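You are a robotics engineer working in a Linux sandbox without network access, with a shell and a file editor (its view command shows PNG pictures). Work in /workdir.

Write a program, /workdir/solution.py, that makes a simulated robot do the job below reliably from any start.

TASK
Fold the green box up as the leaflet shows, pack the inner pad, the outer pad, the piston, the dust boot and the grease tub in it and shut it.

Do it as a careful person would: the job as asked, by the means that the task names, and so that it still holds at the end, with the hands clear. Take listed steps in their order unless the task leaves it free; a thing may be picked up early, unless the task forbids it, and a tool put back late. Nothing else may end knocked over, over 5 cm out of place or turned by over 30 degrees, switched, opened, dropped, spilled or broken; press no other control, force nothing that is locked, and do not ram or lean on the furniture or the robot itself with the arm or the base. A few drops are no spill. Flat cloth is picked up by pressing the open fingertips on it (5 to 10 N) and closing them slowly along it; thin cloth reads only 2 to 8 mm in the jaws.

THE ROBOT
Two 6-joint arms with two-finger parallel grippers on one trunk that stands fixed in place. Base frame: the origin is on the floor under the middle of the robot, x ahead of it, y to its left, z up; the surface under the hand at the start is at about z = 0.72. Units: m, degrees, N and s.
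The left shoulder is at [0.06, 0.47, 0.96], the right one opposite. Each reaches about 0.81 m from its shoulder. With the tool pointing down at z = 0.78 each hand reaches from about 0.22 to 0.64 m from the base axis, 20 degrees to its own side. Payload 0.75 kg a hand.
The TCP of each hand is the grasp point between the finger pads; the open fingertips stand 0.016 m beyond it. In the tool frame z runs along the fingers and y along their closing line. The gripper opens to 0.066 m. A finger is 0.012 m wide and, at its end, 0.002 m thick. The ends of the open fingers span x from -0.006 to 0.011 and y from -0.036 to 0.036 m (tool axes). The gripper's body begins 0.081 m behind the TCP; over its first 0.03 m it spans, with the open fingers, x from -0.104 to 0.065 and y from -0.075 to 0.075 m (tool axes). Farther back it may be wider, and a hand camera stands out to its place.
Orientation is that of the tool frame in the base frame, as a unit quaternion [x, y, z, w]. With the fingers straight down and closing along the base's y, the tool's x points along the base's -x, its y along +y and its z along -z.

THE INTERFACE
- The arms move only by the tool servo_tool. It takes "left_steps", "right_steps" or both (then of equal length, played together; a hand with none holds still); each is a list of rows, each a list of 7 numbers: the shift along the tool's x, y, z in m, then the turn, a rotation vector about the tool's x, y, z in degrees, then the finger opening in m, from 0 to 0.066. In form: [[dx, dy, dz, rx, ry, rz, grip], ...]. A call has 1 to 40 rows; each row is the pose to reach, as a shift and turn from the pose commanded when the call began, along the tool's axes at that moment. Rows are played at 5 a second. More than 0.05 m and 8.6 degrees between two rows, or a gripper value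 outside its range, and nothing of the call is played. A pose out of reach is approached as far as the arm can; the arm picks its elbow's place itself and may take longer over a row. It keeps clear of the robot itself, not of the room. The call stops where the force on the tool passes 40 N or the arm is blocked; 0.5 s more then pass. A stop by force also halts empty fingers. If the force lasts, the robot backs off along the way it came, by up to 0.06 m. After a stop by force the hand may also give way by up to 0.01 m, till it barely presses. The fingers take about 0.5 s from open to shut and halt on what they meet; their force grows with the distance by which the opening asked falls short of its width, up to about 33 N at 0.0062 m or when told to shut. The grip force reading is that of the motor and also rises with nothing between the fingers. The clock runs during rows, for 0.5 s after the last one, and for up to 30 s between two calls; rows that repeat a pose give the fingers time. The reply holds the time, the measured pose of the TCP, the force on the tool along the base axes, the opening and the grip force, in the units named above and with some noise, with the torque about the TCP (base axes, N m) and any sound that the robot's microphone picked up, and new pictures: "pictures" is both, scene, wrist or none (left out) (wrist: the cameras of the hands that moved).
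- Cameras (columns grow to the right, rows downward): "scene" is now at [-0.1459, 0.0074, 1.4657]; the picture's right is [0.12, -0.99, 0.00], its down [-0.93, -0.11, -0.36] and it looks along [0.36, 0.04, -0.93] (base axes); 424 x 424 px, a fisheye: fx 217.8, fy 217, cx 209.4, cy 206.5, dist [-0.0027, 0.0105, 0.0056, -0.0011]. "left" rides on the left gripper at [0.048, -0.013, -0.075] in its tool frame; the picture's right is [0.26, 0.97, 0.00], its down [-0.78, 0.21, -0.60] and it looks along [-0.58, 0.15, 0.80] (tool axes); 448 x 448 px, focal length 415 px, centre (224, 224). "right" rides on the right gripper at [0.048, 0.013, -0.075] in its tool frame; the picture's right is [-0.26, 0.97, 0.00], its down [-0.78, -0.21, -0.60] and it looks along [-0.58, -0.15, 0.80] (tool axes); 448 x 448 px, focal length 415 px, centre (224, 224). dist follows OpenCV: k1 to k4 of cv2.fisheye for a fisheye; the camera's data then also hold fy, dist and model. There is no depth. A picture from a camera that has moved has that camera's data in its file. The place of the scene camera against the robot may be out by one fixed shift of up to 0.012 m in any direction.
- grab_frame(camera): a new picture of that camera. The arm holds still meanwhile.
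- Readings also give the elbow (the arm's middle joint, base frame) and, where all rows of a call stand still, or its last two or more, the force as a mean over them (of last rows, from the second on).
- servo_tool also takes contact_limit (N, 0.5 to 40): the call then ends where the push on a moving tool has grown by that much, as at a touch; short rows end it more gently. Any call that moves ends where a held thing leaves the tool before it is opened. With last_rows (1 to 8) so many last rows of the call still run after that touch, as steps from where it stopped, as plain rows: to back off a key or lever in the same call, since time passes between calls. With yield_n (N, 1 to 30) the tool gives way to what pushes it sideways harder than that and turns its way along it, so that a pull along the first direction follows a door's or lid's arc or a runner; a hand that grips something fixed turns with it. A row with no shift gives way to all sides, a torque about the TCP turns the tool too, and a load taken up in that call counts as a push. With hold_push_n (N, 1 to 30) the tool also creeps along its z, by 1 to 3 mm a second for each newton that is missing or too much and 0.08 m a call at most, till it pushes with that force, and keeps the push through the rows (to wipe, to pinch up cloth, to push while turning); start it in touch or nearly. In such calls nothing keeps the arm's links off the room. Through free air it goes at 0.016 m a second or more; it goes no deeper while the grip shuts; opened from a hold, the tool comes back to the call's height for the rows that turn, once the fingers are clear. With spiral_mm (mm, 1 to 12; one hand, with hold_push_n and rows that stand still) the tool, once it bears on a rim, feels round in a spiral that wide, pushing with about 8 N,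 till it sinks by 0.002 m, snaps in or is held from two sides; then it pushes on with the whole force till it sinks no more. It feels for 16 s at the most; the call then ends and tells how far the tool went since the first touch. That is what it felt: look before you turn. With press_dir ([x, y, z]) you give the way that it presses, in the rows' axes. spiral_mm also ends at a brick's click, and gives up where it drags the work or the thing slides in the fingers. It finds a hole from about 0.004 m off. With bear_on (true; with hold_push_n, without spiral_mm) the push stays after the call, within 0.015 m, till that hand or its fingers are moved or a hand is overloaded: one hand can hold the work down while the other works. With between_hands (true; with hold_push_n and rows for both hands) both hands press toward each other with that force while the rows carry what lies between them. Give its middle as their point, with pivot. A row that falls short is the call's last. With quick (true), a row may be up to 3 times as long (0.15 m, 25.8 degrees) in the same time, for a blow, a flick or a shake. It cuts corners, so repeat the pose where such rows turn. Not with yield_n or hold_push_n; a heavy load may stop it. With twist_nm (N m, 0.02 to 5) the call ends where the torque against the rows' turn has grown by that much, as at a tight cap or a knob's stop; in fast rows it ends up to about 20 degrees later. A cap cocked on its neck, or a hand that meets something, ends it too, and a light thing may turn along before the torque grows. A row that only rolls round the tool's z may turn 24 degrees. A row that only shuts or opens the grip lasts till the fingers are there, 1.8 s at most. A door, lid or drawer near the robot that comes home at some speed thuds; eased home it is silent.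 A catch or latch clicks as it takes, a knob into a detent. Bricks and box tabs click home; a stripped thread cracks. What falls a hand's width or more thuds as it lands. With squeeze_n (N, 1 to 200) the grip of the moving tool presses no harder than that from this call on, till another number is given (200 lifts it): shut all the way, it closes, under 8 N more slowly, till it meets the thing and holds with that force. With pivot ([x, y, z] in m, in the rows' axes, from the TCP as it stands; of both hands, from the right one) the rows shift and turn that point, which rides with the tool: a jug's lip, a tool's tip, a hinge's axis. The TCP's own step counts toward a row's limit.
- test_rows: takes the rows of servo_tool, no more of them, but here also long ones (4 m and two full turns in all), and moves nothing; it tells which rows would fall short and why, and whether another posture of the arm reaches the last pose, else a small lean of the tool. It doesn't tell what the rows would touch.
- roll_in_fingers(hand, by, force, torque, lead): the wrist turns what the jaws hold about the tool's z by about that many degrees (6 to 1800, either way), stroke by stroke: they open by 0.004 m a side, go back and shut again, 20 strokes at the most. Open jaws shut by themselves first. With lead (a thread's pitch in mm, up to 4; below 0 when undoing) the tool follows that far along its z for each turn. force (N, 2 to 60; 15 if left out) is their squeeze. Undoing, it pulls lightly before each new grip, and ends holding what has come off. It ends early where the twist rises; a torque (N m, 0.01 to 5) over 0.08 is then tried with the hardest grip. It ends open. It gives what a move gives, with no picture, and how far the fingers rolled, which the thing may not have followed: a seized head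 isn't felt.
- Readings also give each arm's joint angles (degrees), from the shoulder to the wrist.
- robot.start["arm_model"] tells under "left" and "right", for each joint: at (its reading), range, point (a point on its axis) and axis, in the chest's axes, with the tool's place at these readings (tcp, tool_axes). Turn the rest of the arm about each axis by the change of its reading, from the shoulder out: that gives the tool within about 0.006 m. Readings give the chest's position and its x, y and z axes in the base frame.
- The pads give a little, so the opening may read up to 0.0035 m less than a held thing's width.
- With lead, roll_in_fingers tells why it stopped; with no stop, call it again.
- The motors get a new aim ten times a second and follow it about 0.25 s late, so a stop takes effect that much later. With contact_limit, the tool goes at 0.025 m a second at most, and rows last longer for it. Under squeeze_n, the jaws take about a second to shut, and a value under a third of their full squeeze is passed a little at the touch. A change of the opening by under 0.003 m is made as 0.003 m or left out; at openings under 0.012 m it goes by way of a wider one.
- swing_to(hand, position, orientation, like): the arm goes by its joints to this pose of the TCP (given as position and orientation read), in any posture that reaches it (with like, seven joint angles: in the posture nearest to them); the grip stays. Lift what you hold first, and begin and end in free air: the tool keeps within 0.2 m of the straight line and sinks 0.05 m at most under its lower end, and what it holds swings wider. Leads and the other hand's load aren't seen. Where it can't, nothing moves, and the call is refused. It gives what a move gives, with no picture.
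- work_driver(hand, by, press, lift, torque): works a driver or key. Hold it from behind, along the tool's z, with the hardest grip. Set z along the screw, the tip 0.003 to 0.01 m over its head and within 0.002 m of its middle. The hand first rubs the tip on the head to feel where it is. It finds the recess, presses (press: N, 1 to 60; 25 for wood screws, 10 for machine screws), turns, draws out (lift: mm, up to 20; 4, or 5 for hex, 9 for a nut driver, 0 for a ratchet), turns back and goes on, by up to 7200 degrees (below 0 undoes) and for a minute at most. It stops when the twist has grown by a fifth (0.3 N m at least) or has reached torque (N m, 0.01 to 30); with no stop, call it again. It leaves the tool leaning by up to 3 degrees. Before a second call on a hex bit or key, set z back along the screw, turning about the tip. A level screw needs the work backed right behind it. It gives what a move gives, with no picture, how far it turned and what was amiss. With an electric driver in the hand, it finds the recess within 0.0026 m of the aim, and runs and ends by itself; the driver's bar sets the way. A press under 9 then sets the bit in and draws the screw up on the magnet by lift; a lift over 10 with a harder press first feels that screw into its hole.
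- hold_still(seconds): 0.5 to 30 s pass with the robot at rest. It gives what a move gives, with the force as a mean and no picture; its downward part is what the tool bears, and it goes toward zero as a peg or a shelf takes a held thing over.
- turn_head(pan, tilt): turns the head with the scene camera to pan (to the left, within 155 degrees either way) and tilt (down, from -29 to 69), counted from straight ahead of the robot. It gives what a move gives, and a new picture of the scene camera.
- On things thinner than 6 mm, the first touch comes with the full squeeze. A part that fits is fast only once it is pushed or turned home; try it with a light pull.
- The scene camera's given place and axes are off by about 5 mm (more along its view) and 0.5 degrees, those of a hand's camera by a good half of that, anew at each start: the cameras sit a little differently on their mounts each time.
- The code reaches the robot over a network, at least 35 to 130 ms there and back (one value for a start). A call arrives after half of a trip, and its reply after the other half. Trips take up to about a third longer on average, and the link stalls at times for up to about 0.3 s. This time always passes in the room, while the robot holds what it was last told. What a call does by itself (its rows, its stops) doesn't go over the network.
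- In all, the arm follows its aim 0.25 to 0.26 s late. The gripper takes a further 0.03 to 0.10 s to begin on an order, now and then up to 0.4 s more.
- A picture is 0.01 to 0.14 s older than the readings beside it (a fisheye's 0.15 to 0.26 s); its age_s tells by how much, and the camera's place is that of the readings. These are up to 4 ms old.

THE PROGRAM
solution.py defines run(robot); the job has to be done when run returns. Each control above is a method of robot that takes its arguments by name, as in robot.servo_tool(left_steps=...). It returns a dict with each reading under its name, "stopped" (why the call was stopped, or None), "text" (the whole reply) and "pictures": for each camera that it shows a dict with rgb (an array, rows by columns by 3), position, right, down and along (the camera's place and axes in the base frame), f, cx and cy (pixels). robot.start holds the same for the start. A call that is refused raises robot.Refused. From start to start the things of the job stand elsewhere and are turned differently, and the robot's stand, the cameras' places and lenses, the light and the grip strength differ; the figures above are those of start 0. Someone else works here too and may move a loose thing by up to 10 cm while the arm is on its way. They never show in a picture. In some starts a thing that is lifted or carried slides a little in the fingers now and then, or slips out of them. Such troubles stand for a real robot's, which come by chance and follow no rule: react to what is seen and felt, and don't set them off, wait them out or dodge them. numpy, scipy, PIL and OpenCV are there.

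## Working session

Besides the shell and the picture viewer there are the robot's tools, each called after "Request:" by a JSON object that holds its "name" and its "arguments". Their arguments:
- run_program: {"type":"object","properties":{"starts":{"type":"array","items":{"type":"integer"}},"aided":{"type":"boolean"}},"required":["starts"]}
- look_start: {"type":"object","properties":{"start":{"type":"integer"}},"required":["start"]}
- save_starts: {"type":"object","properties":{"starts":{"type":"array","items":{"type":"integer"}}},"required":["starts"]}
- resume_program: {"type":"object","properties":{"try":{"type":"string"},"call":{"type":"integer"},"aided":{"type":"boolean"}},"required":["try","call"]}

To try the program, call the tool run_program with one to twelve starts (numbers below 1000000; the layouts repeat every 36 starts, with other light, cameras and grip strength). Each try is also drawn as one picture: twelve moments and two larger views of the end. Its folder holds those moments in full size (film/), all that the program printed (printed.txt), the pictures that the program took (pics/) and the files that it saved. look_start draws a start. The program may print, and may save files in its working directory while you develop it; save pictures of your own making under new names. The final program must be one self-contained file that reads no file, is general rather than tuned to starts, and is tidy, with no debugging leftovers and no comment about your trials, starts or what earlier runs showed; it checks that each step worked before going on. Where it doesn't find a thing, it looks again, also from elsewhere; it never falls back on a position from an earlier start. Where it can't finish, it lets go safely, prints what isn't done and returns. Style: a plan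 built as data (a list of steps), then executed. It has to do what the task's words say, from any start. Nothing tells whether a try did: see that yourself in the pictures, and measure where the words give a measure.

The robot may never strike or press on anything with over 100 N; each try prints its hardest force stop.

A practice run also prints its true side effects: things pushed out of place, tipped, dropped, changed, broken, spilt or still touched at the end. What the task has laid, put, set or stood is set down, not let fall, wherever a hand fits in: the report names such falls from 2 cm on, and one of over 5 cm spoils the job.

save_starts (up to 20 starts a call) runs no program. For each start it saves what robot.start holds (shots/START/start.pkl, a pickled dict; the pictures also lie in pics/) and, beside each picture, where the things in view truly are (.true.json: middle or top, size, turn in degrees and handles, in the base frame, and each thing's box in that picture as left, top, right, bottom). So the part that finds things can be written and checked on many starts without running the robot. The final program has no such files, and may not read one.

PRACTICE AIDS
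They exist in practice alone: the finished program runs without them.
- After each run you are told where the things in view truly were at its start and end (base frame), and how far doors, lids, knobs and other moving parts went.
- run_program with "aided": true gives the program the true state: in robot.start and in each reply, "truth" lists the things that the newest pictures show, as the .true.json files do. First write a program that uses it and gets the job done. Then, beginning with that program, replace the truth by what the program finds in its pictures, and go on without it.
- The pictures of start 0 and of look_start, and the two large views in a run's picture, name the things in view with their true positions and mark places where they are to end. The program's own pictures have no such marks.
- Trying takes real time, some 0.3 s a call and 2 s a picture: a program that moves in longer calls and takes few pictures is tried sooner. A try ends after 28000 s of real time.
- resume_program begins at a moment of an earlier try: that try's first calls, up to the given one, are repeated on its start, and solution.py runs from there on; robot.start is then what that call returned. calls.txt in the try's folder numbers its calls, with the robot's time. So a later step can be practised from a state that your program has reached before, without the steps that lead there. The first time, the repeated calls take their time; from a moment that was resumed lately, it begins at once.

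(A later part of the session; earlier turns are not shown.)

```bash
cd /workdir; cat src/a_head.py src/b_kin.py src/c_model.py src/f_rig.py
```

```text
import re

import numpy as np
import cv2
from scipy import ndimage
from scipy.spatial.distance import cdist
from scipy.spatial.transform import Rotation

HANDS = ('left', 'right')
OTHER = {'left': 'right', 'right': 'left'}
EX, EY, EZ = np.eye(3)


# ---------------------------------------------------------------- rigid motions

def vec(*v):
    return np.array(v, float)


def unit(v):
    return np.asarray(v, float) / np.linalg.norm(v)


def turn(axis, degrees):
    """The rotation matrix about a unit axis."""
    return cv2.Rodrigues(np.asarray(axis, float) * np.radians(degrees))[0]


def rotvec(R):
    """The rotation vector of a matrix, in radians."""
    return Rotation.from_matrix(R).as_rotvec()


def frame(R=np.eye(3), p=(0, 0, 0)):
    T = np.eye(4)
    T[:3, :3], T[:3, 3] = R, p
    return T


def inv(T):
    return frame(T[:3, :3].T, -T[:3, :3].T @ T[:3, 3])


def apply(T, points):
    return np.asarray(points, float) @ T[:3, :3].T + T[:3, 3]


def hinge(axis, point, degrees):
    """The motion that turns about a line."""
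    R = turn(axis, degrees)
    return frame(R, point - R @ point)


def blend(A, B, s):
    """The pose a share s of the way from A to B."""
    w = rotvec(A[:3, :3].T @ B[:3, :3])
    return frame(A[:3, :3] @ cv2.Rodrigues(w * s)[0], A[:3, 3] + s * (B[:3, 3] - A[:3, 3]))


def wrap(degrees):
    return (degrees + 180) % 360 - 180


# ---------------------------------------------------------------- the arms' geometry

UPPER, ELBOW_SET, FORE, HAND = np.hypot(.3, .06), np.degrees(np.arctan2(.06, .3)), .3, .2
Q_LOW, Q_HIGH = vec(-175, -104, 2, -175, -105, -175), vec(175, 70, 178, 175, 126, 175)
SIDE = {'left': 1., 'right': -1.}
SHOULDER = {h: vec(.06, .47 * SIDE[h], .96) for h in HANDS}
MIRROR = np.diag([1., -1., 1.])


def links(hand, q):
    """The tool's pose, and a point and the axis of each joint, at the joint angles q (degrees)."""
    s = SIDE[hand]
    A = turn(EZ, -s * q[0])
    elbow = SHOULDER[hand] + A @ turn(EY, q[1] + ELBOW_SET) @ EZ * UPPER
    B = A @ turn(EY, q[1] + q[2] - 90)
    wrist = elbow + B[:, 0] * FORE
    C = B @ turn(EX, -s * q[3]) @ turn(EY, q[4])
    T = frame(C @ turn(EX, -s * q[5]) @ turn(EY, 90), wrist + C[:, 0] * HAND)
    points = np.array([SHOULDER[hand], SHOULDER[hand], elbow, wrist, wrist, wrist])
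    axes = np.array([-s * EZ, A[:, 1], A[:, 1], -s * B[:, 0], C[:, 1], -s * C[:, 0]])
    return T, points, axes


def jacobian(hand, q):
    """Shift and turn of the TCP for each radian of each joint."""
    T, points, axes = links(hand, q)
    return np.vstack([np.cross(axes, T[:3, 3] - points).T, axes.T])


def joints_for(hand, T, like=None):
    """The joint angles that give the tool pose T (elbow up), or None if the wrist cannot get there."""
    s = SIDE[hand]
    w = T[:3, 3] - T[:3, 2] * HAND - SHOULDER[hand]
    d = np.linalg.norm(w)
    if not .05 < d < UPPER + FORE - 1e-4:
        return None
    q0 = -s * np.degrees(np.arctan2(w[1], w[0]))
    rise = np.degrees(np.arcsin(w[2] / d))
    q1 = 90 - rise - np.degrees(np.arccos((UPPER ** 2 + d * d - FORE ** 2) / (2 * UPPER * d))) - ELBOW_SET
    q2 = 180 + ELBOW_SET - np.degrees(np.arccos((UPPER ** 2 + FORE ** 2 - d * d) / (2 * UPPER * FORE)))
    M = (turn(EZ, -s * q0) @ turn(EY, q1 + q2 - 90)).T @ T[:3, :3] @ turn(EY, -90)
    a, b, c = np.degrees([np.arctan2(M[1, 0], -M[2, 0]), np.arccos(np.clip(M[0, 0], -1, 1)), np.arctan2(M[0, 1], M[0, 2])])
    both = [vec(q0, q1, q2, -s * a, b, -s * c), vec(q0, q1, q2, wrap(180 - s * a), -b, wrap(180 - s * c))]
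    return both[0] if like is None else min(both, key=lambda q: np.abs(q - like).sum())


def slack(q):
    """How many degrees the joints have left to their limits; a nearly straight elbow or wrist counts as a limit."""
    return -90. if q is None else min((q - Q_LOW).min(), (Q_HIGH - q).min(), q[2] - ELBOW_SET - 10, abs(q[4]) - 9)


# ---------------------------------------------------------------- the box's geometry
# Box axes: origin under the middle of the floor, X along the front wall, Y toward the lid, Z up.

TABLE, CARD = .72, .003


def _both(half):
    return half + [(-x, y) for x, y in half[::-1]]


def _panels():
    """name: (parent, hinge point, hinge axis, outline), all in the flat blank, from millimetres."""
    table = {
        'floor': (None, (0, 0), EX, _both([(101.5, -76.5), (101.5, 76.5)])),
        'front': ('floor', (0, -76.5), -EX, _both([(101.5, -124.7), (101.5, -76.5)])),
        'top': ('front', (0, -124.7), -EX, _both([(98.5, -131.5), (98.5, -124.7)])),
        'inner': ('top', (0, -131.5), -EX, _both([(38.5, -176.3), (40, -179.3), (71.5, -179.3), (73.5, -176.3), (94.7, -176.3), (98.7, -131.5)])),
        'back': ('floor', (0, 76.5), EX, _both([(101.5, 76.5), (101.5, 124.7)])),
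        'lid': ('back', (0, 124.7), EX, _both([(97.5, 124.7), (97.5, 267.8)])),
        'flap': ('lid', (0, 267.8), EX, _both([(91.8, 267.8), (81, 307.2)])),
    }
    for s, tag in ((-1, 'L'), (1, 'R')):
        def put(name, parent, point, axis, outline):
            table[name + tag] = (parent, (s * point[0], point[1]), axis, [(s * x, y) for x, y in outline][::s])
        put('side', 'floor', (101.5, 0), -s * EY, [(101.5, -73.3), (149.2, -73.3), (149.2, 73.3), (101.5, 73.3)])
        put('fear', 'side' + tag, (126, -73.3), -EX, [(104.3, -132.4), (137, -132.4), (147.2, -113), (147.2, -73.3), (104.3, -73.3)])
        put('bear', 'side' + tag, (126, 73.3), EX, [(104.3, 73.3), (147.2, 73.3), (147.2, 108), (137, 128.3), (104.3, 128.3)])
        put('wing', 'lid', (97.2, 196), -s * EY, [(97.2, 130.5), (103, 131.8), (110, 135.1), (117, 142), (125, 152.9), (137, 173.3), (137, 246), (97.2, 260.1)])
    return {name: (parent, vec(*point, 1.5) / 1000, axis, np.array(outline, float) / 1000)
            for name, (parent, point, axis, outline) in table.items()}


PANELS = _panels()
FOLDS = [name for name in PANELS if name != 'floor']
SIDES, EARS, FRONT = ('sideR', 'sideL'), ('bearL', 'fearL', 'bearR', 'fearR'), ('front', 'top', 'inner')
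SLOTS = [np.array([(s * x, y) for x, y in ((37.6, -71.8), (74, -71.8), (74, -67.4), (37.6, -67.4))][::s]) / 1000 for s in (-1, 1)]


def panel_frames(angles):
    """Where each panel's flat coordinates go in box axes, at these fold angles (degrees)."""
    F = {'floor': np.eye(4)}
    for name in FOLDS:
        parent, point, axis, _ = PANELS[name]
        a = angles.get(name, 0.)
        F[name] = F[parent] @ hinge(axis, point, a) if a else F[parent]
    return F


# ---------------------------------------------------------------- the robot

STIFFNESS = vec(200, 280, 380, 40, 100, 20)
FRICTION = vec(.15, 1.1, .45, .3, .35, .25)
SAG = vec(0, 2.7, .7, 0, 0, 0)


class Trouble(Exception):
    """A step did not work."""


class Arm:
    """What is known of one arm: its readings, its last command, and how both differ from the truth."""

    def __init__(self, hand):
        self.hand = hand
        self.errors = np.zeros(15)
        self.mount = CAMERA[hand]
        self.lead = np.array([-FRICTION, FRICTION])
        self.way = np.zeros(6)
        self.astray = False
        self.q = self.goal = self.command = self.read = self.grip = self.width = None

    def true_pose(self, q, errors=None):
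        e = self.errors if errors is None else errors
        return frame(p=e[6:9]) @ links(self.hand, q + np.degrees(e[:6]))[0] @ nudge(e[9:])

    def joints(self, T, like=None):
        """The joint readings at which the tool truly has the pose T."""
        e = self.errors
        q = joints_for(self.hand, frame(p=-e[6:9]) @ T @ inv(nudge(e[9:])), like)
        return None if q is None else q - np.degrees(e[:6])

    @property
    def pose(self):
        return self.true_pose(self.q)

    @property
    def aim(self):
        return self.true_pose(self.goal)

    def push(self, q, force):
        """How far the joints must be told to go on for the fingertips to push with this force."""
        J = jacobian(self.hand, q)
        lever = links(self.hand, q)[0][:3, :3] @ TIP
        return np.degrees(J.T @ np.r_[force, np.cross(lever, force)] / STIFFNESS)

    def sag(self, q):
        T, points, axes = links(self.hand, q)
        return SAG * (np.cross(apply(T, (0, 0, -.1)) - points, EZ) * axes).sum(1)

    def ahead(self, q):
        """The lead that the joints need against their sag, and against their friction the way that they go now."""
        return self.sag(q) + self.lead.mean(0) + self.way * (self.lead[1] - self.lead[0]) / 2

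    def resting(self):
        """The command that a stop leaves behind: it holds the arm where it is."""
        return links(self.hand, self.q + self.sag(self.q))[0]


def between(A, B, grip):
    """As few rows as will take the tool from one commanded pose to another."""
    D = inv(A) @ B
    n = int(max(np.linalg.norm(D[:3, 3]) / .049, np.degrees(np.linalg.norm(rotvec(D[:3, :3]))) / 8.5)) + 1
    return [(blend(A, B, k / n), grip) for k in range(1, n + 1)]


class Rig:
    """Moves the tools along true paths, and takes pictures."""

    def __init__(self, robot):
        self.robot = robot
        self.arm = {h: Arm(h) for h in HANDS}
        self.scene_error, self.carrying, self.clicks = np.eye(4), False, 0
        self.log = []
        self.take(robot.start)
        for arm in self.arm.values():
            arm.command, arm.goal, arm.grip = arm.read, arm.q, arm.width

    def take(self, reply):
        self.reply = reply
        self.clicks += str(reply.get('heard')).count('click')
        for h, arm in self.arm.items():
            q = np.delete(reply[h + '_joint angles'], 2)
            arm.read = frame(Rotation.from_quat(reply[h + '_orientation']).as_matrix(), reply[h + '_position'])
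            J = jacobian(h, q)[:3]
            miss = arm.read[:3, 3] - links(h, q)[0][:3, 3]
            arm.q = q + np.degrees(J.T @ np.linalg.solve(J @ J.T + .05 * np.eye(3), miss))
            arm.width, arm.force = reply[h + '_gripper_width'], np.array(reply[h + '_contact_force'])
        self.log.append(dict(reply={k: v for k, v in reply.items() if k != 'pictures'}, n=self.robot.n, state=dump_state(self), scene_error=self.scene_error, clicks=self.clicks, arms={h: pickle.loads(pickle.dumps(vars(a))) for h, a in self.arm.items()}))  # DEV

    def swing(self, hand, T, like=None):
        arm = self.arm[hand]
        q = joints_for(hand, T, like)
        self.take(self.robot.swing_to(hand=hand, position=T[:3, 3].tolist(), orientation=Rotation.from_matrix(T[:3, :3]).as_quat().tolist(),
                                      like=np.insert(q, 2, 0).tolist()))
        arm.way, arm.command, arm.goal, arm.astray = np.zeros(6), T, q, False

    def send(self, tracks, **options):
        """Plays commanded poses with openings, a list for each hand. Card that gives way between the fingers does not end it."""
        length = max(map(len, tracks.values()))
        tracks = {h: track + track[-1:] * (length - len(track)) for h, track in tracks.items()}
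        done, slips = 0, 0
        while done < length:
            count = min(40, length - done)
            for h, track in tracks.items():
                for k in range(1, count):
                    if np.linalg.norm(rotvec(self.arm[h].command[:3, :3].T @ track[done + k][0][:3, :3])) > np.radians(100):
                        count = min(count, k)
            steps = {}
            for h, track in tracks.items():
                moves = [(inv(self.arm[h].command) @ T, grip) for T, grip in track[done:done + count]]
                steps[h + '_steps'] = [[*D[:3, 3].tolist(), *np.degrees(rotvec(D[:3, :3])).tolist(), float(grip)] for D, grip in moves]
                self.arm[h].command, self.arm[h].grip = track[done + count - 1]
            self.take(self.robot.servo_tool(**steps, **options))
            stopped = self.reply['stopped']
            if stopped or any('out of reach' in key for key in self.reply): print('stopped:', stopped, [v for k, v in self.reply.items() if 'out of reach' in k])  # DEV
            if stopped and 'left the tool' in stopped and not self.carrying and slips < 4:
                row = done + max(0, int(re.search(r'\d+', stopped)[0]) - 2)
                rest = {h: tracks[h][row:] if h in tracks else [(arm.command, arm.grip)] for h, arm in self.arm.items()}
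                for h, arm in self.arm.items():
                    arm.command = arm.resting()
                    rest[h] = between(arm.command, *rest[h][0]) + rest[h][1:]
                length = max(map(len, rest.values()))
                tracks, done, slips = {h: track + track[-1:] * (length - len(track)) for h, track in rest.items()}, 0, slips + 1
            elif stopped or any('out of reach' in key for key in self.reply):
                for h in HANDS if stopped else tracks:
                    arm = self.arm[h]
                    arm.command, arm.goal, arm.way, arm.astray = arm.resting(), arm.q, np.zeros(6), True
                return False
            else:
                done += count
        return True

    def track(self, hand, joints, grip=None, force=None, after=()):
        """The commands that take the joints through these readings, after some that are still to be sent."""
        arm = self.arm[hand]
        grips = np.broadcast_to(arm.grip if grip is None else grip, len(joints))
        forces = np.broadcast_to(np.zeros(3) if force is None else force, (len(joints), 3))
        rows, last, held = [], after[-1][0] if after else arm.command, arm.goal.copy()
        for q, grip, force in zip(joints, grips, forces):
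            moved = np.abs(q - held) > .12
            arm.way, held = np.where(moved, np.sign(q - held), arm.way), np.where(moved, q, held)
            T = links(hand, q + arm.ahead(q) + arm.push(q, force))[0]
            rows += between(last, T, grip)
            last = T
        arm.goal = joints[-1]
        return rows

    def line(self, hand, poses, step=.025):
        """Joint readings along straight lines through these true poses."""
        arm = self.arm[hand]
        A, joints = arm.aim, [arm.goal]
        for B in poses:
            n = int(max(np.linalg.norm(B[:3, 3] - A[:3, 3]) / step, np.degrees(np.linalg.norm(rotvec(A[:3, :3].T @ B[:3, :3]))) / min(6.5, step * 500))) + 1
            for k in range(1, n + 1):
                joints.append(arm.joints(blend(A, B, k / n), joints[-1]))
                if slack(joints[-1]) < -1:
                    raise Trouble(f'the {hand} hand cannot reach {B[:3, 3].round(3)}')
            A = B
        return joints[1:]

    def sweep(self, hand, q):
        """Joint readings along a straight line in the joints."""
        start = self.arm[hand].goal
        poses = [links(hand, start + (q - start) * s)[0] for s in np.linspace(0, 1, 13)]
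        cost = max(max(np.linalg.norm(B[:3, 3] - A[:3, 3]) / .04, np.degrees(np.linalg.norm(rotvec(A[:3, :3].T @ B[:3, :3]))) / 7.5)
                   for A, B in zip(poses, poses[1:]))
        n = int(12 * cost) + 1
        return [start + (q - start) * k / n for k in range(1, n + 1)]

    def move(self, hand, poses, step=.025, grip=None, force=None, **options):
        poses = poses if isinstance(poses, list) else [poses]
        return self.send({hand: self.track(hand, self.line(hand, poses, step), grip, force)}, **options)

    def follow(self, hand, stroke, **options):
        """Goes through the points of a stroke; the opening changes in steps that the fingers can make."""
        arm, rows = self.arm[hand], []
        before = given = arm.grip
        for way in stroke:
            joints, grips = self.line(hand, [way.pose], way.step), []
            for grip in np.linspace(before, way.grip, len(joints) + 1)[1:]:
                if abs(grip - given) >= .003 or grip == way.grip in (0, WIDE):
                    given = grip
                grips.append(given)
            rows += self.track(hand, joints, grips, way.force, rows)
            rows += rows[-1:] * way.wait
            before = way.grip
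        return self.send({hand: rows}, **options)

    def wait(self, seconds):
        self.take(self.robot.hold_still(seconds=seconds))

    def press_home(self, hand, force, seconds, most=20.):
        """Stays at the goal for a while, pushing along a force as hard as it takes for the fingertips to be there."""
        arm, way = self.arm[hand], unit(force)
        for _ in range(int(seconds / 1.5)):
            miss = np.dot(apply(arm.aim, TIP) - apply(arm.pose, TIP), way)
            force = way * np.clip(np.dot(force, way) + 700 * miss, 0, most)
            if not self.send({hand: self.track(hand, [arm.goal], force=force) * 5}):
                return False
        return True

    def settle(self, hand, within=.0012, tries=3):
        """In free air: brings the joints to their goal, and learns their friction on the way."""
        arm = self.arm[hand]
        for _ in range(tries):
            miss = arm.goal - arm.q
            if np.linalg.norm(apply(arm.aim, TIP) - apply(arm.pose, TIP)) < within:
                break
            for j in np.flatnonzero(np.abs(miss) > .1):
                if arm.way[j]:
                    arm.lead[int(arm.way[j] > 0), j] += .5 * miss[j]
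                arm.way[j] = np.sign(miss[j])
            self.send({hand: self.track(hand, [arm.goal])})

    def look(self, camera):
        """A new picture, with the camera where it truly is."""
        reply = self.robot.grab_frame(camera=camera)
        view = View(reply['pictures'][camera])
        if camera == 'scene':
            view.pose = view.pose @ self.scene_error
        else:
            arm = self.arm[camera]
            view.hand, view.q = camera, arm.q
            view.pose = arm.pose @ arm.mount
            view.hidden = finger_mask(view, arm.mount, arm.width)
        self.log.append(dict(snap=camera, pic=reply['pictures'][camera], truth=reply.get('truth'), pose=view.pose, hidden=np.packbits(view.hidden > 0), q=getattr(view, 'q', None)))  # DEV
        return view


def tool_pose(tip, z, y, finger=0, width=0.):
    """The tool's pose with a fingertip (the one at +y or -y; 0 for the middle) at tip, its z as given and its y as near to y as may be."""
    z = unit(z)
    y = unit(np.asarray(y, float) - z * np.dot(y, z))
    R = np.array([np.cross(y, z), y, z]).T
    return frame(R, tip - R @ (TIP + EY * finger * width / 2))


PARK = {h: tool_pose((.33, .47 * SIDE[h], 1.03), -EZ, EY) for h in HANDS}


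def calibrate(rig, views, scene, pose):
    """Finds the errors of both arms' readings, and of the scene camera's place, from pictures of the flat blank. Gives the blank's pose."""
    for h, arm in rig.arm.items():
        arm.mount = find_mount(h, [v for v in views if v.hand == h])
    spread = np.r_[np.tile(np.r_[np.radians([.8, 1, 1, 2.5, 2, 2.5]), [.004] * 3, [.004] * 3, [.006] * 3], 2), .02, .02, .05]

    def unpack(x):
        return {'left': x[:15], 'right': x[15:30]}, frame(turn(EZ, yaw_of(pose) + np.degrees(x[32])), pose[:3, 3] + (x[30], x[31], 0))

    x, seen = np.zeros(33), []
    for rough in (True, False):
        errors, box = unpack(x)
        seen = []
        for view in views:
            arm = rig.arm[view.hand]
            view.pose, view.hidden = arm.true_pose(view.q, errors[view.hand]) @ arm.mount, finger_mask(view, arm.mount, WIDE)
            guess = find_box(view, (), box, .07, 9)[0] if rough else box
            fit = Fit(view, guess, box_spread=(1e-5, .01), camera_spread=(.02, 4.), reaches=(24, 16, 12, 8, 5, 3, 3) if rough else (8, 5, 3, 3))
            if fit.count > 60 and fit.share > .6:
                spread_of_view = np.linalg.inv(fit.information[6:, 6:] + np.eye(6)) + np.diag([.0005 ** 2] * 3 + [.0015 ** 2] * 3)
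                seen.append((view, inv(fit.camera) @ fit.pose, np.linalg.cholesky(np.linalg.inv(spread_of_view)).T))

        def misses(x):
            errors, box = unpack(x)
            out = [x / spread]
            for view, box_in_camera, weight in seen:
                arm = rig.arm[view.hand]
                D = box_in_camera @ inv(box) @ arm.true_pose(view.q, errors[view.hand]) @ arm.mount
                out.append(weight @ np.r_[D[:3, 3], cv2.Rodrigues(D[:3, :3])[0][:, 0]])
            return np.concatenate(out)

        for scale in (100, 10, 3, 3):
            r = misses(x)
            J = np.array([(misses(x + 1e-6 * e) - r) / 1e-6 for e in np.eye(33)]).T
            w = np.r_[np.ones(33), np.repeat(1 / (1 + (r[33:].reshape(-1, 6) ** 2).mean(1) / scale ** 2), 6)]
            x = x - np.linalg.solve(J.T @ (J * w[:, None]), J.T @ (w * r))
    errors, box = unpack(x)
    for h, arm in rig.arm.items():
        arm.errors = errors[h]
    print('calibration', [v.hand[0] for v, _, _ in seen], np.sqrt((r[33:].reshape(-1, 6) ** 2).mean(1)).round(1))  # DEV
    for view in views:
        view.pose = rig.arm[view.hand].true_pose(view.q) @ rig.arm[view.hand].mount
    given = scene.pose
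    scene.pose = box @ inv(pose) @ given
    fit = Fit(scene, box, box_spread=(1e-5, .01), camera_spread=(.01, .7))
    rig.scene_error = inv(given) @ fit.camera
    scene.pose = fit.camera
    return box, {h: sum(v.hand == h for v, _, _ in seen) for h in HANDS}
```

```bash
cd /workdir; cat src/g_room.py src/f_map.py src/i_check.py
```

```text
# ---------------------------------------------------------------- keeping clear

def _hand_balls():
    """Balls that cover a hand, in its tool axes: x, y, z, radius, and the finger that each rides on."""
    balls = [(x, y, -85, 15, 0) for x in (-10, 10) for y in range(-63, 64, 21)]
    balls += [(x, y, -79, 16, 0) for x in (33, 52) for y in (-18, 0, 18)]
    balls += [(x, 0, -114, 26, 0) for x in (-82, -56, -30)]
    balls += [(0, 0, z, radius, 0) for z, radius in ((-128, 42), (-163, 46), (-200, 44))]
    for s in (-1, 1):
        for up in (2, 8, 15, 23, 33, 45, 60):
            radius = 1.5 + .18 * up
            balls += [(x, s * (1 + .26 * up), 16 - up, radius, s) for x in (-2.5 - .36 * up + radius, 3, 8.2 + .3 * up - radius)]
    balls = np.array(balls, float)
    return balls[:, :3] / 1000, balls[:, 3] / 1000, balls[:, 4]


BALL_POINT, BALL_RADIUS, BALL_FINGER = _hand_balls()
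ARM_SHARES = np.linspace(.12, 1, 8)[:, None]
RADII = np.r_[BALL_RADIUS, .056, .056, .053, .044, .04, .04, .04, .04]
ON_FINGER = np.r_[BALL_FINGER != 0, np.zeros(len(ARM_SHARES), bool)]
NO_LOAD = np.zeros((0, 4))


def arm_balls(arm, q, width):
    """The middles of the balls that cover a hand and its forearm."""
    _, points, _ = links(arm.hand, q)
    hand = apply(arm.true_pose(q), BALL_POINT + np.outer(BALL_FINGER, EY) * width / 2)
    return np.vstack([hand, points[3] + (points[2] - points[3]) * ARM_SHARES])


class Way:
    """A point of a stroke: the tool's pose, the opening asked, the push, the length of a row on the way there,
    the opening expected, how many rows it stays, and where the box, with the other hand on it, has been slid to by then."""

    def __init__(self, pose, grip, force=(0, 0, 0), step=.025, width=None, wait=0, box=None):
        self.pose, self.grip, self.force, self.step, self.wait, self.box = pose, grip, np.asarray(force, float), step, wait, box
        self.width = grip if width is None else width


def raised(pose, height):
    return frame(p=EZ * height) @ pose


class Room:
    """What stands on the bench, and the motions that keep clear of it."""

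    def __init__(self, rig):
        self.rig = rig
        rig.room = self  # DEV
        self.box, self.angles, self.unsure = None, {}, set()
        self.bench, self.parts, self.views = None, {}, []
        self.load = {h: NO_LOAD for h in HANDS}

    def expect(self, **angles):
        """Notes where folds should be after some work; they are unsure until a picture has shown them."""
        self.angles.update(angles)
        self.unsure |= set(angles) - {'top', 'inner'}

    def panels(self, but=(), above=0.):
        frames = panel_frames(self.angles)
        return [block(self.box @ frames[name], (*outline.min(0), 0), (*outline.max(0), CARD))
                for name, (_, _, _, outline) in PANELS.items()
                if name not in but and self.box is not None and (outline @ frames[name][2, :2]).max() + frames[name][2, 3] > above - CARD]

    def gauge(self, hand, touch=None, beside=None):
        """A function that tells how clear a posture is. The fingers may meet the bench and what touch names.
        The other hand is where it stands now, or at the point beside."""
        arm, other = (self.rig.arm[h] for h in (hand, OTHER[hand]))
        others = arm_balls(other, other.joints(beside.pose), beside.width) if beside else arm_balls(other, other.q, other.width)
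        fixed = [DECK] + [PARTS[name].solid(pose) for name, pose in self.parts.items() if name not in (touch or ())]
        for_body = [BENCH] + self.panels()
        for_fingers = for_body if touch is None else self.panels(touch, .008)
        load = self.load[hand]

        def clearance(q, width, box=None):
            balls = arm_balls(arm, q, width)
            gaps = np.minimum(distances(balls, fixed), self.bench.clearance(balls))
            if box is not None:
                balls = apply(self.box @ inv(box), balls)
            gaps = np.minimum(gaps, (cdist(balls, others) - RADII).min(1) - .004) - RADII
            body = distances(balls[~ON_FINGER], for_body) - RADII[~ON_FINGER]
            fingers = distances(balls[ON_FINGER], for_fingers) - RADII[ON_FINGER]
            least = min(gaps.min(), body.min(), fingers.min())
            if len(load):
                held = apply(arm.true_pose(q), load[:, :3])
                least = min(least, (np.minimum(distances(held, fixed + for_fingers), self.bench.clearance(held)) - load[:, 3]).min())
            return least
        return clearance

    def choose(self, hand, options, touch=(), beside=None, room=.012):
        """The best of some strokes, each given with a cost of its own, as (cost, stroke); the stroke is None if none will do.
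        A stroke is a list of points, or a tuple of such lists."""
        arm, clearance = self.rig.arm[hand], self.gauge(hand, touch, beside)
        best = (np.inf, None)
        for cost, stroke in sorted(options, key=lambda option: option[0]):
            if cost >= best[0]:
                break
            joints, free, ways = [None], np.inf, sum(stroke, []) if isinstance(stroke, tuple) else stroke
            for way in ways:
                joints.append(arm.joints(way.pose, joints[-1]))
                free = min(free, slack(joints[-1]))
                if free < 3.5 or joints[-1][4] * joints[1][4] < 0:
                    break
            else:
                cost += 3 * max(0, 1 - free / 14) + abs(joints[1][5] - arm.goal[5]) / 1500
                gap = min(clearance(q, way.width, way.box) for q, way in zip(joints[1:], ways)) if cost < best[0] else 0
                cost += 5 * max(0, 1 - gap / room)
                if gap > .001 and cost < best[0]:
                    best = (cost, stroke)
                    self.note = f'cost {cost:.2f} slack {free:.0f} gap {gap * 1000:.0f} q {joints[1].round()}'  # DEV
        return best

    def pair(self, holder, holds, held, jobs):
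        """The hold that goes best with the other hand's jobs, each given as (options, touch). Gives (cost of all, hold)."""
        costs = sorted((self.choose(holder, [option], held) for option in holds), key=lambda pair: pair[0])
        best = (np.inf, None)
        for cost, stroke in costs[:16]:
            for options, touch in jobs:
                if cost < best[0]:
                    cost += self.choose(OTHER[holder], options, touch, stroke[-1])[0]
            if cost < best[0]:
                best = (cost, stroke)
        return best

    def best(self, hand, options, touch, what):
        stroke = self.choose(hand, options, touch)[1]
        if stroke is None:
            raise Trouble(f'the {hand} hand cannot get at the {what}')
        print(what, hand, (stroke[0][0] if isinstance(stroke, tuple) else stroke[0]).pose[:3, 2].round(2), self.note)  # DEV
        return stroke

    def travel(self, hand, goal, grip=None):
        """Takes a hand through free air to a pose."""
        arm, clearance = self.rig.arm[hand], self.gauge(hand)
        if arm.astray:
            self.rig.swing(hand, raised(arm.read, .01), arm.q)
        grip = arm.grip if grip is None else grip
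        width = max(grip, arm.width)
        start, end, park = arm.goal, arm.joints(goal), arm.joints(PARK[hand])
        ends = [clearance(q, width) for q in (start, end)]

        def lifted(q, height):
            pose = arm.true_pose(q)
            return arm.joints(frame(p=(0, SIDE[hand] * height[1], height[0])) @ pose, q)

        def worst(route):
            legs = [a + (b - a) * s for a, b in zip(route, route[1:]) for s in np.linspace(0, 1, 3 + int(np.abs(b - a).max() / 5))]
            return min(clearance(q, width) for q in legs)

        heights = ((.04, 0), (.06, .05), (.1, .02), (.1, .1), (.16, .08), (.14, .18))
        routes = [[start, end]] + [[start, lifted(start, h), lifted(end, h), end] for h in heights]
        routes += [[start, lifted(start, h), np.r_[park[:5], (start[5] + end[5]) / 2], lifted(end, h), end] for h in heights]
        best = (-np.inf, None)
        for route in routes:
            if all(q is not None for q in route) and min(map(slack, route[1:])) > 1:
                best = max(best, (worst(route), route), key=lambda pair: pair[0])
                if best[0] > min(.02, min(ends) - .001):
                    break
        if best[0] < min(.003, min(ends) - .002):
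            raise Trouble(f'the {hand} hand finds no free way')
        rows = []
        for q in best[1][1:]:
            rows += self.rig.track(hand, self.rig.sweep(hand, q), grip, after=rows)
        if not self.rig.send({hand: rows}):
            raise Trouble(f'the {hand} hand was stopped on its way')

    def park(self, hand):
        if self.rig.arm[hand].astray or np.linalg.norm(self.rig.arm[hand].aim - PARK[hand]) > .01:
            self.travel(hand, PARK[hand])


# ---------------------------------------------------------------- a map of the bench
# Where a ray ends on bare bench, nothing stands in its way. What no such ray has passed through is taken as solid,
# up to a height not much over its width.

def block(pose, low, high, radius=0.):
    """A solid between two corners, in the axes of a pose; its edges along z are rounded with a radius."""
    low, high = np.asarray(low, float), np.asarray(high, float)
    return inv(pose @ frame(p=(low + high) / 2)), (high - low) / 2 - (radius, radius, 0), radius


def distances(points, solids):
    """How far each point lies outside of the nearest solid."""
    if not solids:
        return np.full(len(points), 1.)

    def joined(a, b):
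        return np.hypot(np.maximum(a, 0), np.maximum(b, 0)) + np.minimum(np.maximum(a, b), 0)

    T, half, radius = (np.array(column) for column in zip(*solids))
    x, y, z = np.moveaxis(np.abs(points @ T[:, :3, :3].transpose(0, 2, 1) + T[:, None, :3, 3]) - half[:, None], 2, 0)
    return joined(joined(x, y) - radius[:, None], z).min(0)


DECK = block(np.eye(4), (-.5, -.8, TABLE + .02), (.183, .8, .836))
BENCH = block(np.eye(4), (0, -1, 0), (1.2, 1, TABLE))


def blank_solids(pose):
    return [block(pose, (*outline.min(0), 0), (*outline.max(0), CARD)) for _, _, _, outline in PANELS.values()]


class Bench:
    """The bench's extent, the bare places on it, and the heights of what stands on it apart from the job's own things."""
    CORNER, CELL, SHAPE = vec(.1, -.8, TABLE), .006, (130, 260, 50)

    def __init__(self, views, own):
        self.places = self.CORNER + self.CELL * np.moveaxis(np.indices((*self.SHAPE[:2], 1)), 0, -1)[:, :, 0]
        masks = [self.bare_pixels(view, own) for view in views]

        def shows(view, mask, points):
            P = apply(inv(view.pose), points)
            uv = view.pixels(P)
            return view.inside(uv, 0) & (P[..., 2] > .03) & (sample(mask.astype(np.float32), uv) > .9)

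        def opened(mask, size):
            return cv2.morphologyEx(mask.astype(np.uint8), cv2.MORPH_OPEN, np.ones((size, size)))

        bare, seen = (np.any([shows(view, pair[k], self.places) for view, pair in zip(views, masks)], 0) for k in (0, 1))
        patches = ndimage.label(opened(bare, 6))[0]
        largest = (patches == np.bincount(patches.ravel())[1:].argmax() + 1).astype(np.uint8)
        self.top = cv2.fillConvexPoly(np.zeros_like(largest), cv2.convexHull(cv2.findNonZero(largest)), 1) > 0
        self.bare = self.top & (bare | (distances(self.places.reshape(-1, 3), own) < .008).reshape(bare.shape))
        standing = opened(seen & ndimage.binary_erosion(self.top, iterations=3, border_value=1) & ~self.bare, 2) > 0
        columns = self.places[standing][:, None] + np.outer(np.arange(self.SHAPE[2]), EZ * self.CELL)
        solid = np.zeros(self.SHAPE, bool)
        solid[standing] = ~np.any([shows(view, pair[0] | (tones(view)['blue'] > .5), columns) for view, pair in zip(views, masks)], 0)
        solid[standing, :2] = True
        solid = ndimage.binary_propagation(solid & (np.arange(self.SHAPE[2]) == 0), mask=solid)
        things, count = ndimage.label(standing)
        widths = 2 * ndimage.maximum(ndimage.distance_transform_edt(standing), things, np.arange(count + 1))
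        solid &= np.arange(self.SHAPE[2]) < (1.3 * widths + 3)[things][:, :, None]
        solid = np.logical_or.accumulate(solid[:, :, ::-1], 2)[:, :, ::-1]
        self.heights = solid.sum(2) * self.CELL
        self.field = (ndimage.distance_transform_edt(~solid) - .5) * self.CELL

    @staticmethod
    def bare_pixels(view, own):
        """Which pixels show bare bench, a long strip of tape or the flat blank, and which show the bench's level at all and not the robot."""
        uv = np.moveaxis(np.indices(view.light.shape[::-1], np.float32), 0, -1).transpose(1, 0, 2)
        known = (view.hidden < .5) & (np.maximum(*(-view.onto(uv, z)[..., 0] for z in (.836, .8))) < -.19)
        wood = tones(view)['wood'] > .5
        count, strips = cv2.connectedComponents((tones(view)['yellow'] >= .5).astype(np.uint8))
        for k in np.flatnonzero(np.bincount(strips.ravel())[1:] > 30) + 1:
            sides = cv2.minAreaRect(view.onto(uv[strips == k], TABLE)[:, :2].astype(np.float32))[1]
            wood[strips == k] = max(sides) > 2.5 * min(sides)
        green = view.share > .15
        wood[green] = distances(view.onto(uv[green], TABLE), own) < .008
        size = 3 if view.dist is not None else 7
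        return cv2.morphologyEx((wood & known).astype(np.uint8), cv2.MORPH_OPEN, np.ones((size, size))) > 0, known

    def clearance(self, points):
        """How far each point is from what stands on the bench."""
        return ndimage.map_coordinates(self.field, ((points - self.CORNER) / self.CELL).T, order=1, mode='nearest')


# ---------------------------------------------------------------- checking on the box

FRONT_SHAPES = [(89, 79, 101)] + [(front, *rest) for front in (0, 16, 33, 51) for rest in ((0, 0), (12, 10), (28, 20), (45, 35), (53, 66))]
LENS = {'rgb': np.zeros((448, 448, 3)), 'f': 415., 'cx': 224., 'cy': 224.}


def hide_robot(room, view, camera):
    """Marks what the deck, and the arms apart from the camera's own, hide in a picture."""
    rows, columns = view.light.shape
    uv = np.stack(np.meshgrid(np.arange(1.5, columns, 4), np.arange(1.5, rows, 4)), -1)
    deck = (np.minimum(*(view.onto(uv, z)[..., 0] for z in (.836, TABLE))) < .19).astype(np.float32)
    view.hidden = np.maximum(view.hidden, cv2.resize(deck, (columns, rows)))
    for hand in set(HANDS) - {camera}:
        arm = room.rig.arm[hand]
        P = apply(inv(view.pose), arm_balls(arm, arm.q, arm.width))
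        for (u, v), depth, radius in zip(view.pixels(P), P[:, 2], RADII + .003):
            if depth > .03:
                cv2.circle(view.hidden, (int(u), int(v)), int(view.focal[0] * radius / depth) + 1, 1, -1)
    return view


def gap_between(A, B):
    """How far apart two poses of the box are, at the worse of its two ends."""
    ends = [(0, -.1, 0), (0, .2, 0)]
    return np.linalg.norm(apply(A, ends) - apply(B, ends), axis=1).max()


def still_in_place(room):
    """Looks by the head for the box round its known place. If it has gone elsewhere, that becomes its known place."""
    view = hide_robot(room, room.rig.look('scene'), 'scene')
    pose, match = find_box(view, room.angles, room.box, .14, 45)
    here, there = (Fit(view, guess, room.angles, but=room.unsure, box_spread=(.01, 4.)) for guess in (room.box, pose))
    best = there if match > .2 and there.count > 1.2 * here.count else here
    print('head', round(match, 2), here.count, there.count, '%.2f' % best.share, round(gap_between(best.pose, room.box) * 1000))  # DEV
    if best.count > 30 and gap_between(best.pose, room.box) > .018:
        room.box = best.pose
        return False
    return True


def confirm(room):
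    if not still_in_place(room):
        raise Trouble('the box has been moved')


def viewpoints(room, hand, target, loose, worked):
    """Poses of a hand that looks at a point of the box, each with a cost that grows with the doubt its picture would leave."""
    arm, options, prior = room.rig.arm[hand], [], prior_of(loose)
    view = View(LENS, np.eye(4))
    fingers = finger_mask(view, arm.mount, WIDE)
    for slant, bearings in ((0, [0]), (20, range(0, 360, 60)), (38, range(15, 360, 45))):
        for eye in (target + turn(EZ, bearing) @ turn(EY, slant) @ EZ * far for bearing in bearings for far in (.19, .26)):
            ways = [(arm.joints(pose), pose) for pose in camera_poses(hand, eye, target, 20)]
            ways = [(np.abs(q - arm.goal).max() / 150 + max(0, 1 - slack(q) / 14), pose) for q, pose in ways if slack(q) > 5 and q[4] > 12]
            for cost, pose in sorted(ways, key=lambda way: way[0])[:4:3]:
                view.pose, view.hidden = pose @ arm.mount, fingers
                J = rim_slopes(hide_robot(room, view, hand), inv(view.pose) @ room.box, room.angles, loose)[3]
                spread = np.linalg.inv(J.T @ J / 4 + prior)
                x, y, _ = apply(inv(room.box), target)
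                lever = np.array([(1, 0, 0, 0, 0, -y), (0, 1, 0, 0, 0, x), (0, 0, 0, 0, 0, .1)])
                doubt = 1000 * np.sqrt(np.trace(lever @ spread[:6, :6] @ lever.T))
                doubt += sum(np.degrees(np.sqrt(spread[6 + k, 6 + k])) for k, name in enumerate(loose) if name in worked)
                options.append((cost + doubt, pose))
    return options


def fit_box(room, view, pose, loose):
    """The box in a picture, from about a pose, with a search for each unsure fold. Gives the fit and the unsure folds that it shows."""
    fit = Fit(view, pose, room.angles, loose, room.unsure, (24, 16, 10, 6, 3))
    angles, sought = fit.angles, [name for name in FOLDS if name in room.unsure]
    for name in sought:
        if name == 'front':
            fits = [Fit(view, fit.pose, angles | dict(zip(FRONT, shape)), loose, reaches=(16, 10, 6, 3), box_spread=(.001, .5)) for shape in FRONT_SHAPES]
            angles = max(fits, key=lambda fit: (fit.close - .4).sum()).angles
        else:
            angles[name] = find_angle(view, inv(fit.camera) @ fit.pose, angles, name, -60 if 'ear' in name else 0, 115)
    fit, shown = Fit(view, fit.pose, angles, loose, reaches=(8, 5, 3, 3)), set()
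    counted = np.ones(len(fit.close), bool)
    for name in sought[::-1]:
        own = CARRIES[name][fit.panel] & counted
        if fit.close[own].sum() >= max(8, .5 * own.sum()):
            shown.add(name)
        else:
            counted &= ~own
    fit.count, fit.share = fit.close[counted].sum(), fit.close[counted].sum() / max(counted.sum(), 1)
    return fit, shown


def inspect(room, hand, worked=(), near=('floor',)):
    """Measures the box's pose, and its folds, by a hand's camera. The folds in worked have to show in the picture."""
    room.unsure |= set(worked)
    loose = {name: 4. for name, angle in room.angles.items() if abs(angle) > 2} | dict.fromkeys(room.unsure, 8.)
    loose |= {'top': 4., 'inner': 6.} if 'front' in room.unsure else {}
    tried, first = [], room.box
    for _ in range(4):
        frames = panel_frames(room.angles)
        target = apply(room.box, np.mean([apply(frames[name], (*PANELS[name][3].mean(0), 0)) for name in worked or near], 0))
        options = [(cost, pose) for cost, pose in viewpoints(room, hand, target, loose, worked)
                   if all(np.linalg.norm((pose @ CAMERA[hand])[:3, 3] - eye) > .08 for eye in tried)]
        view = look_from(room, hand, options)
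        if view is None:
            break
        tried.append(hide_robot(room, view, hand).pose[:3, 3])
        fit, shown = max((fit_box(room, view, pose, loose) for pose in ([first] if room.box is first else [first, room.box])), key=lambda pair: pair[0].count)
        note_fit(room, fit, shown)  # DEV
        if fit.count > 50 and fit.share > .6 and shown >= set(worked):
            room.unsure -= shown
            room.box = frame(turn(EZ, yaw_of(fit.pose)), (*fit.pose[:2, 3], TABLE))
            room.angles |= {name: angle for name, angle in fit.angles.items() if not any(CARRIES[other][NAMES.index(name)] for other in room.unsure)}
            return
        still_in_place(room)
    raise Trouble('the box does not look as it should')
```

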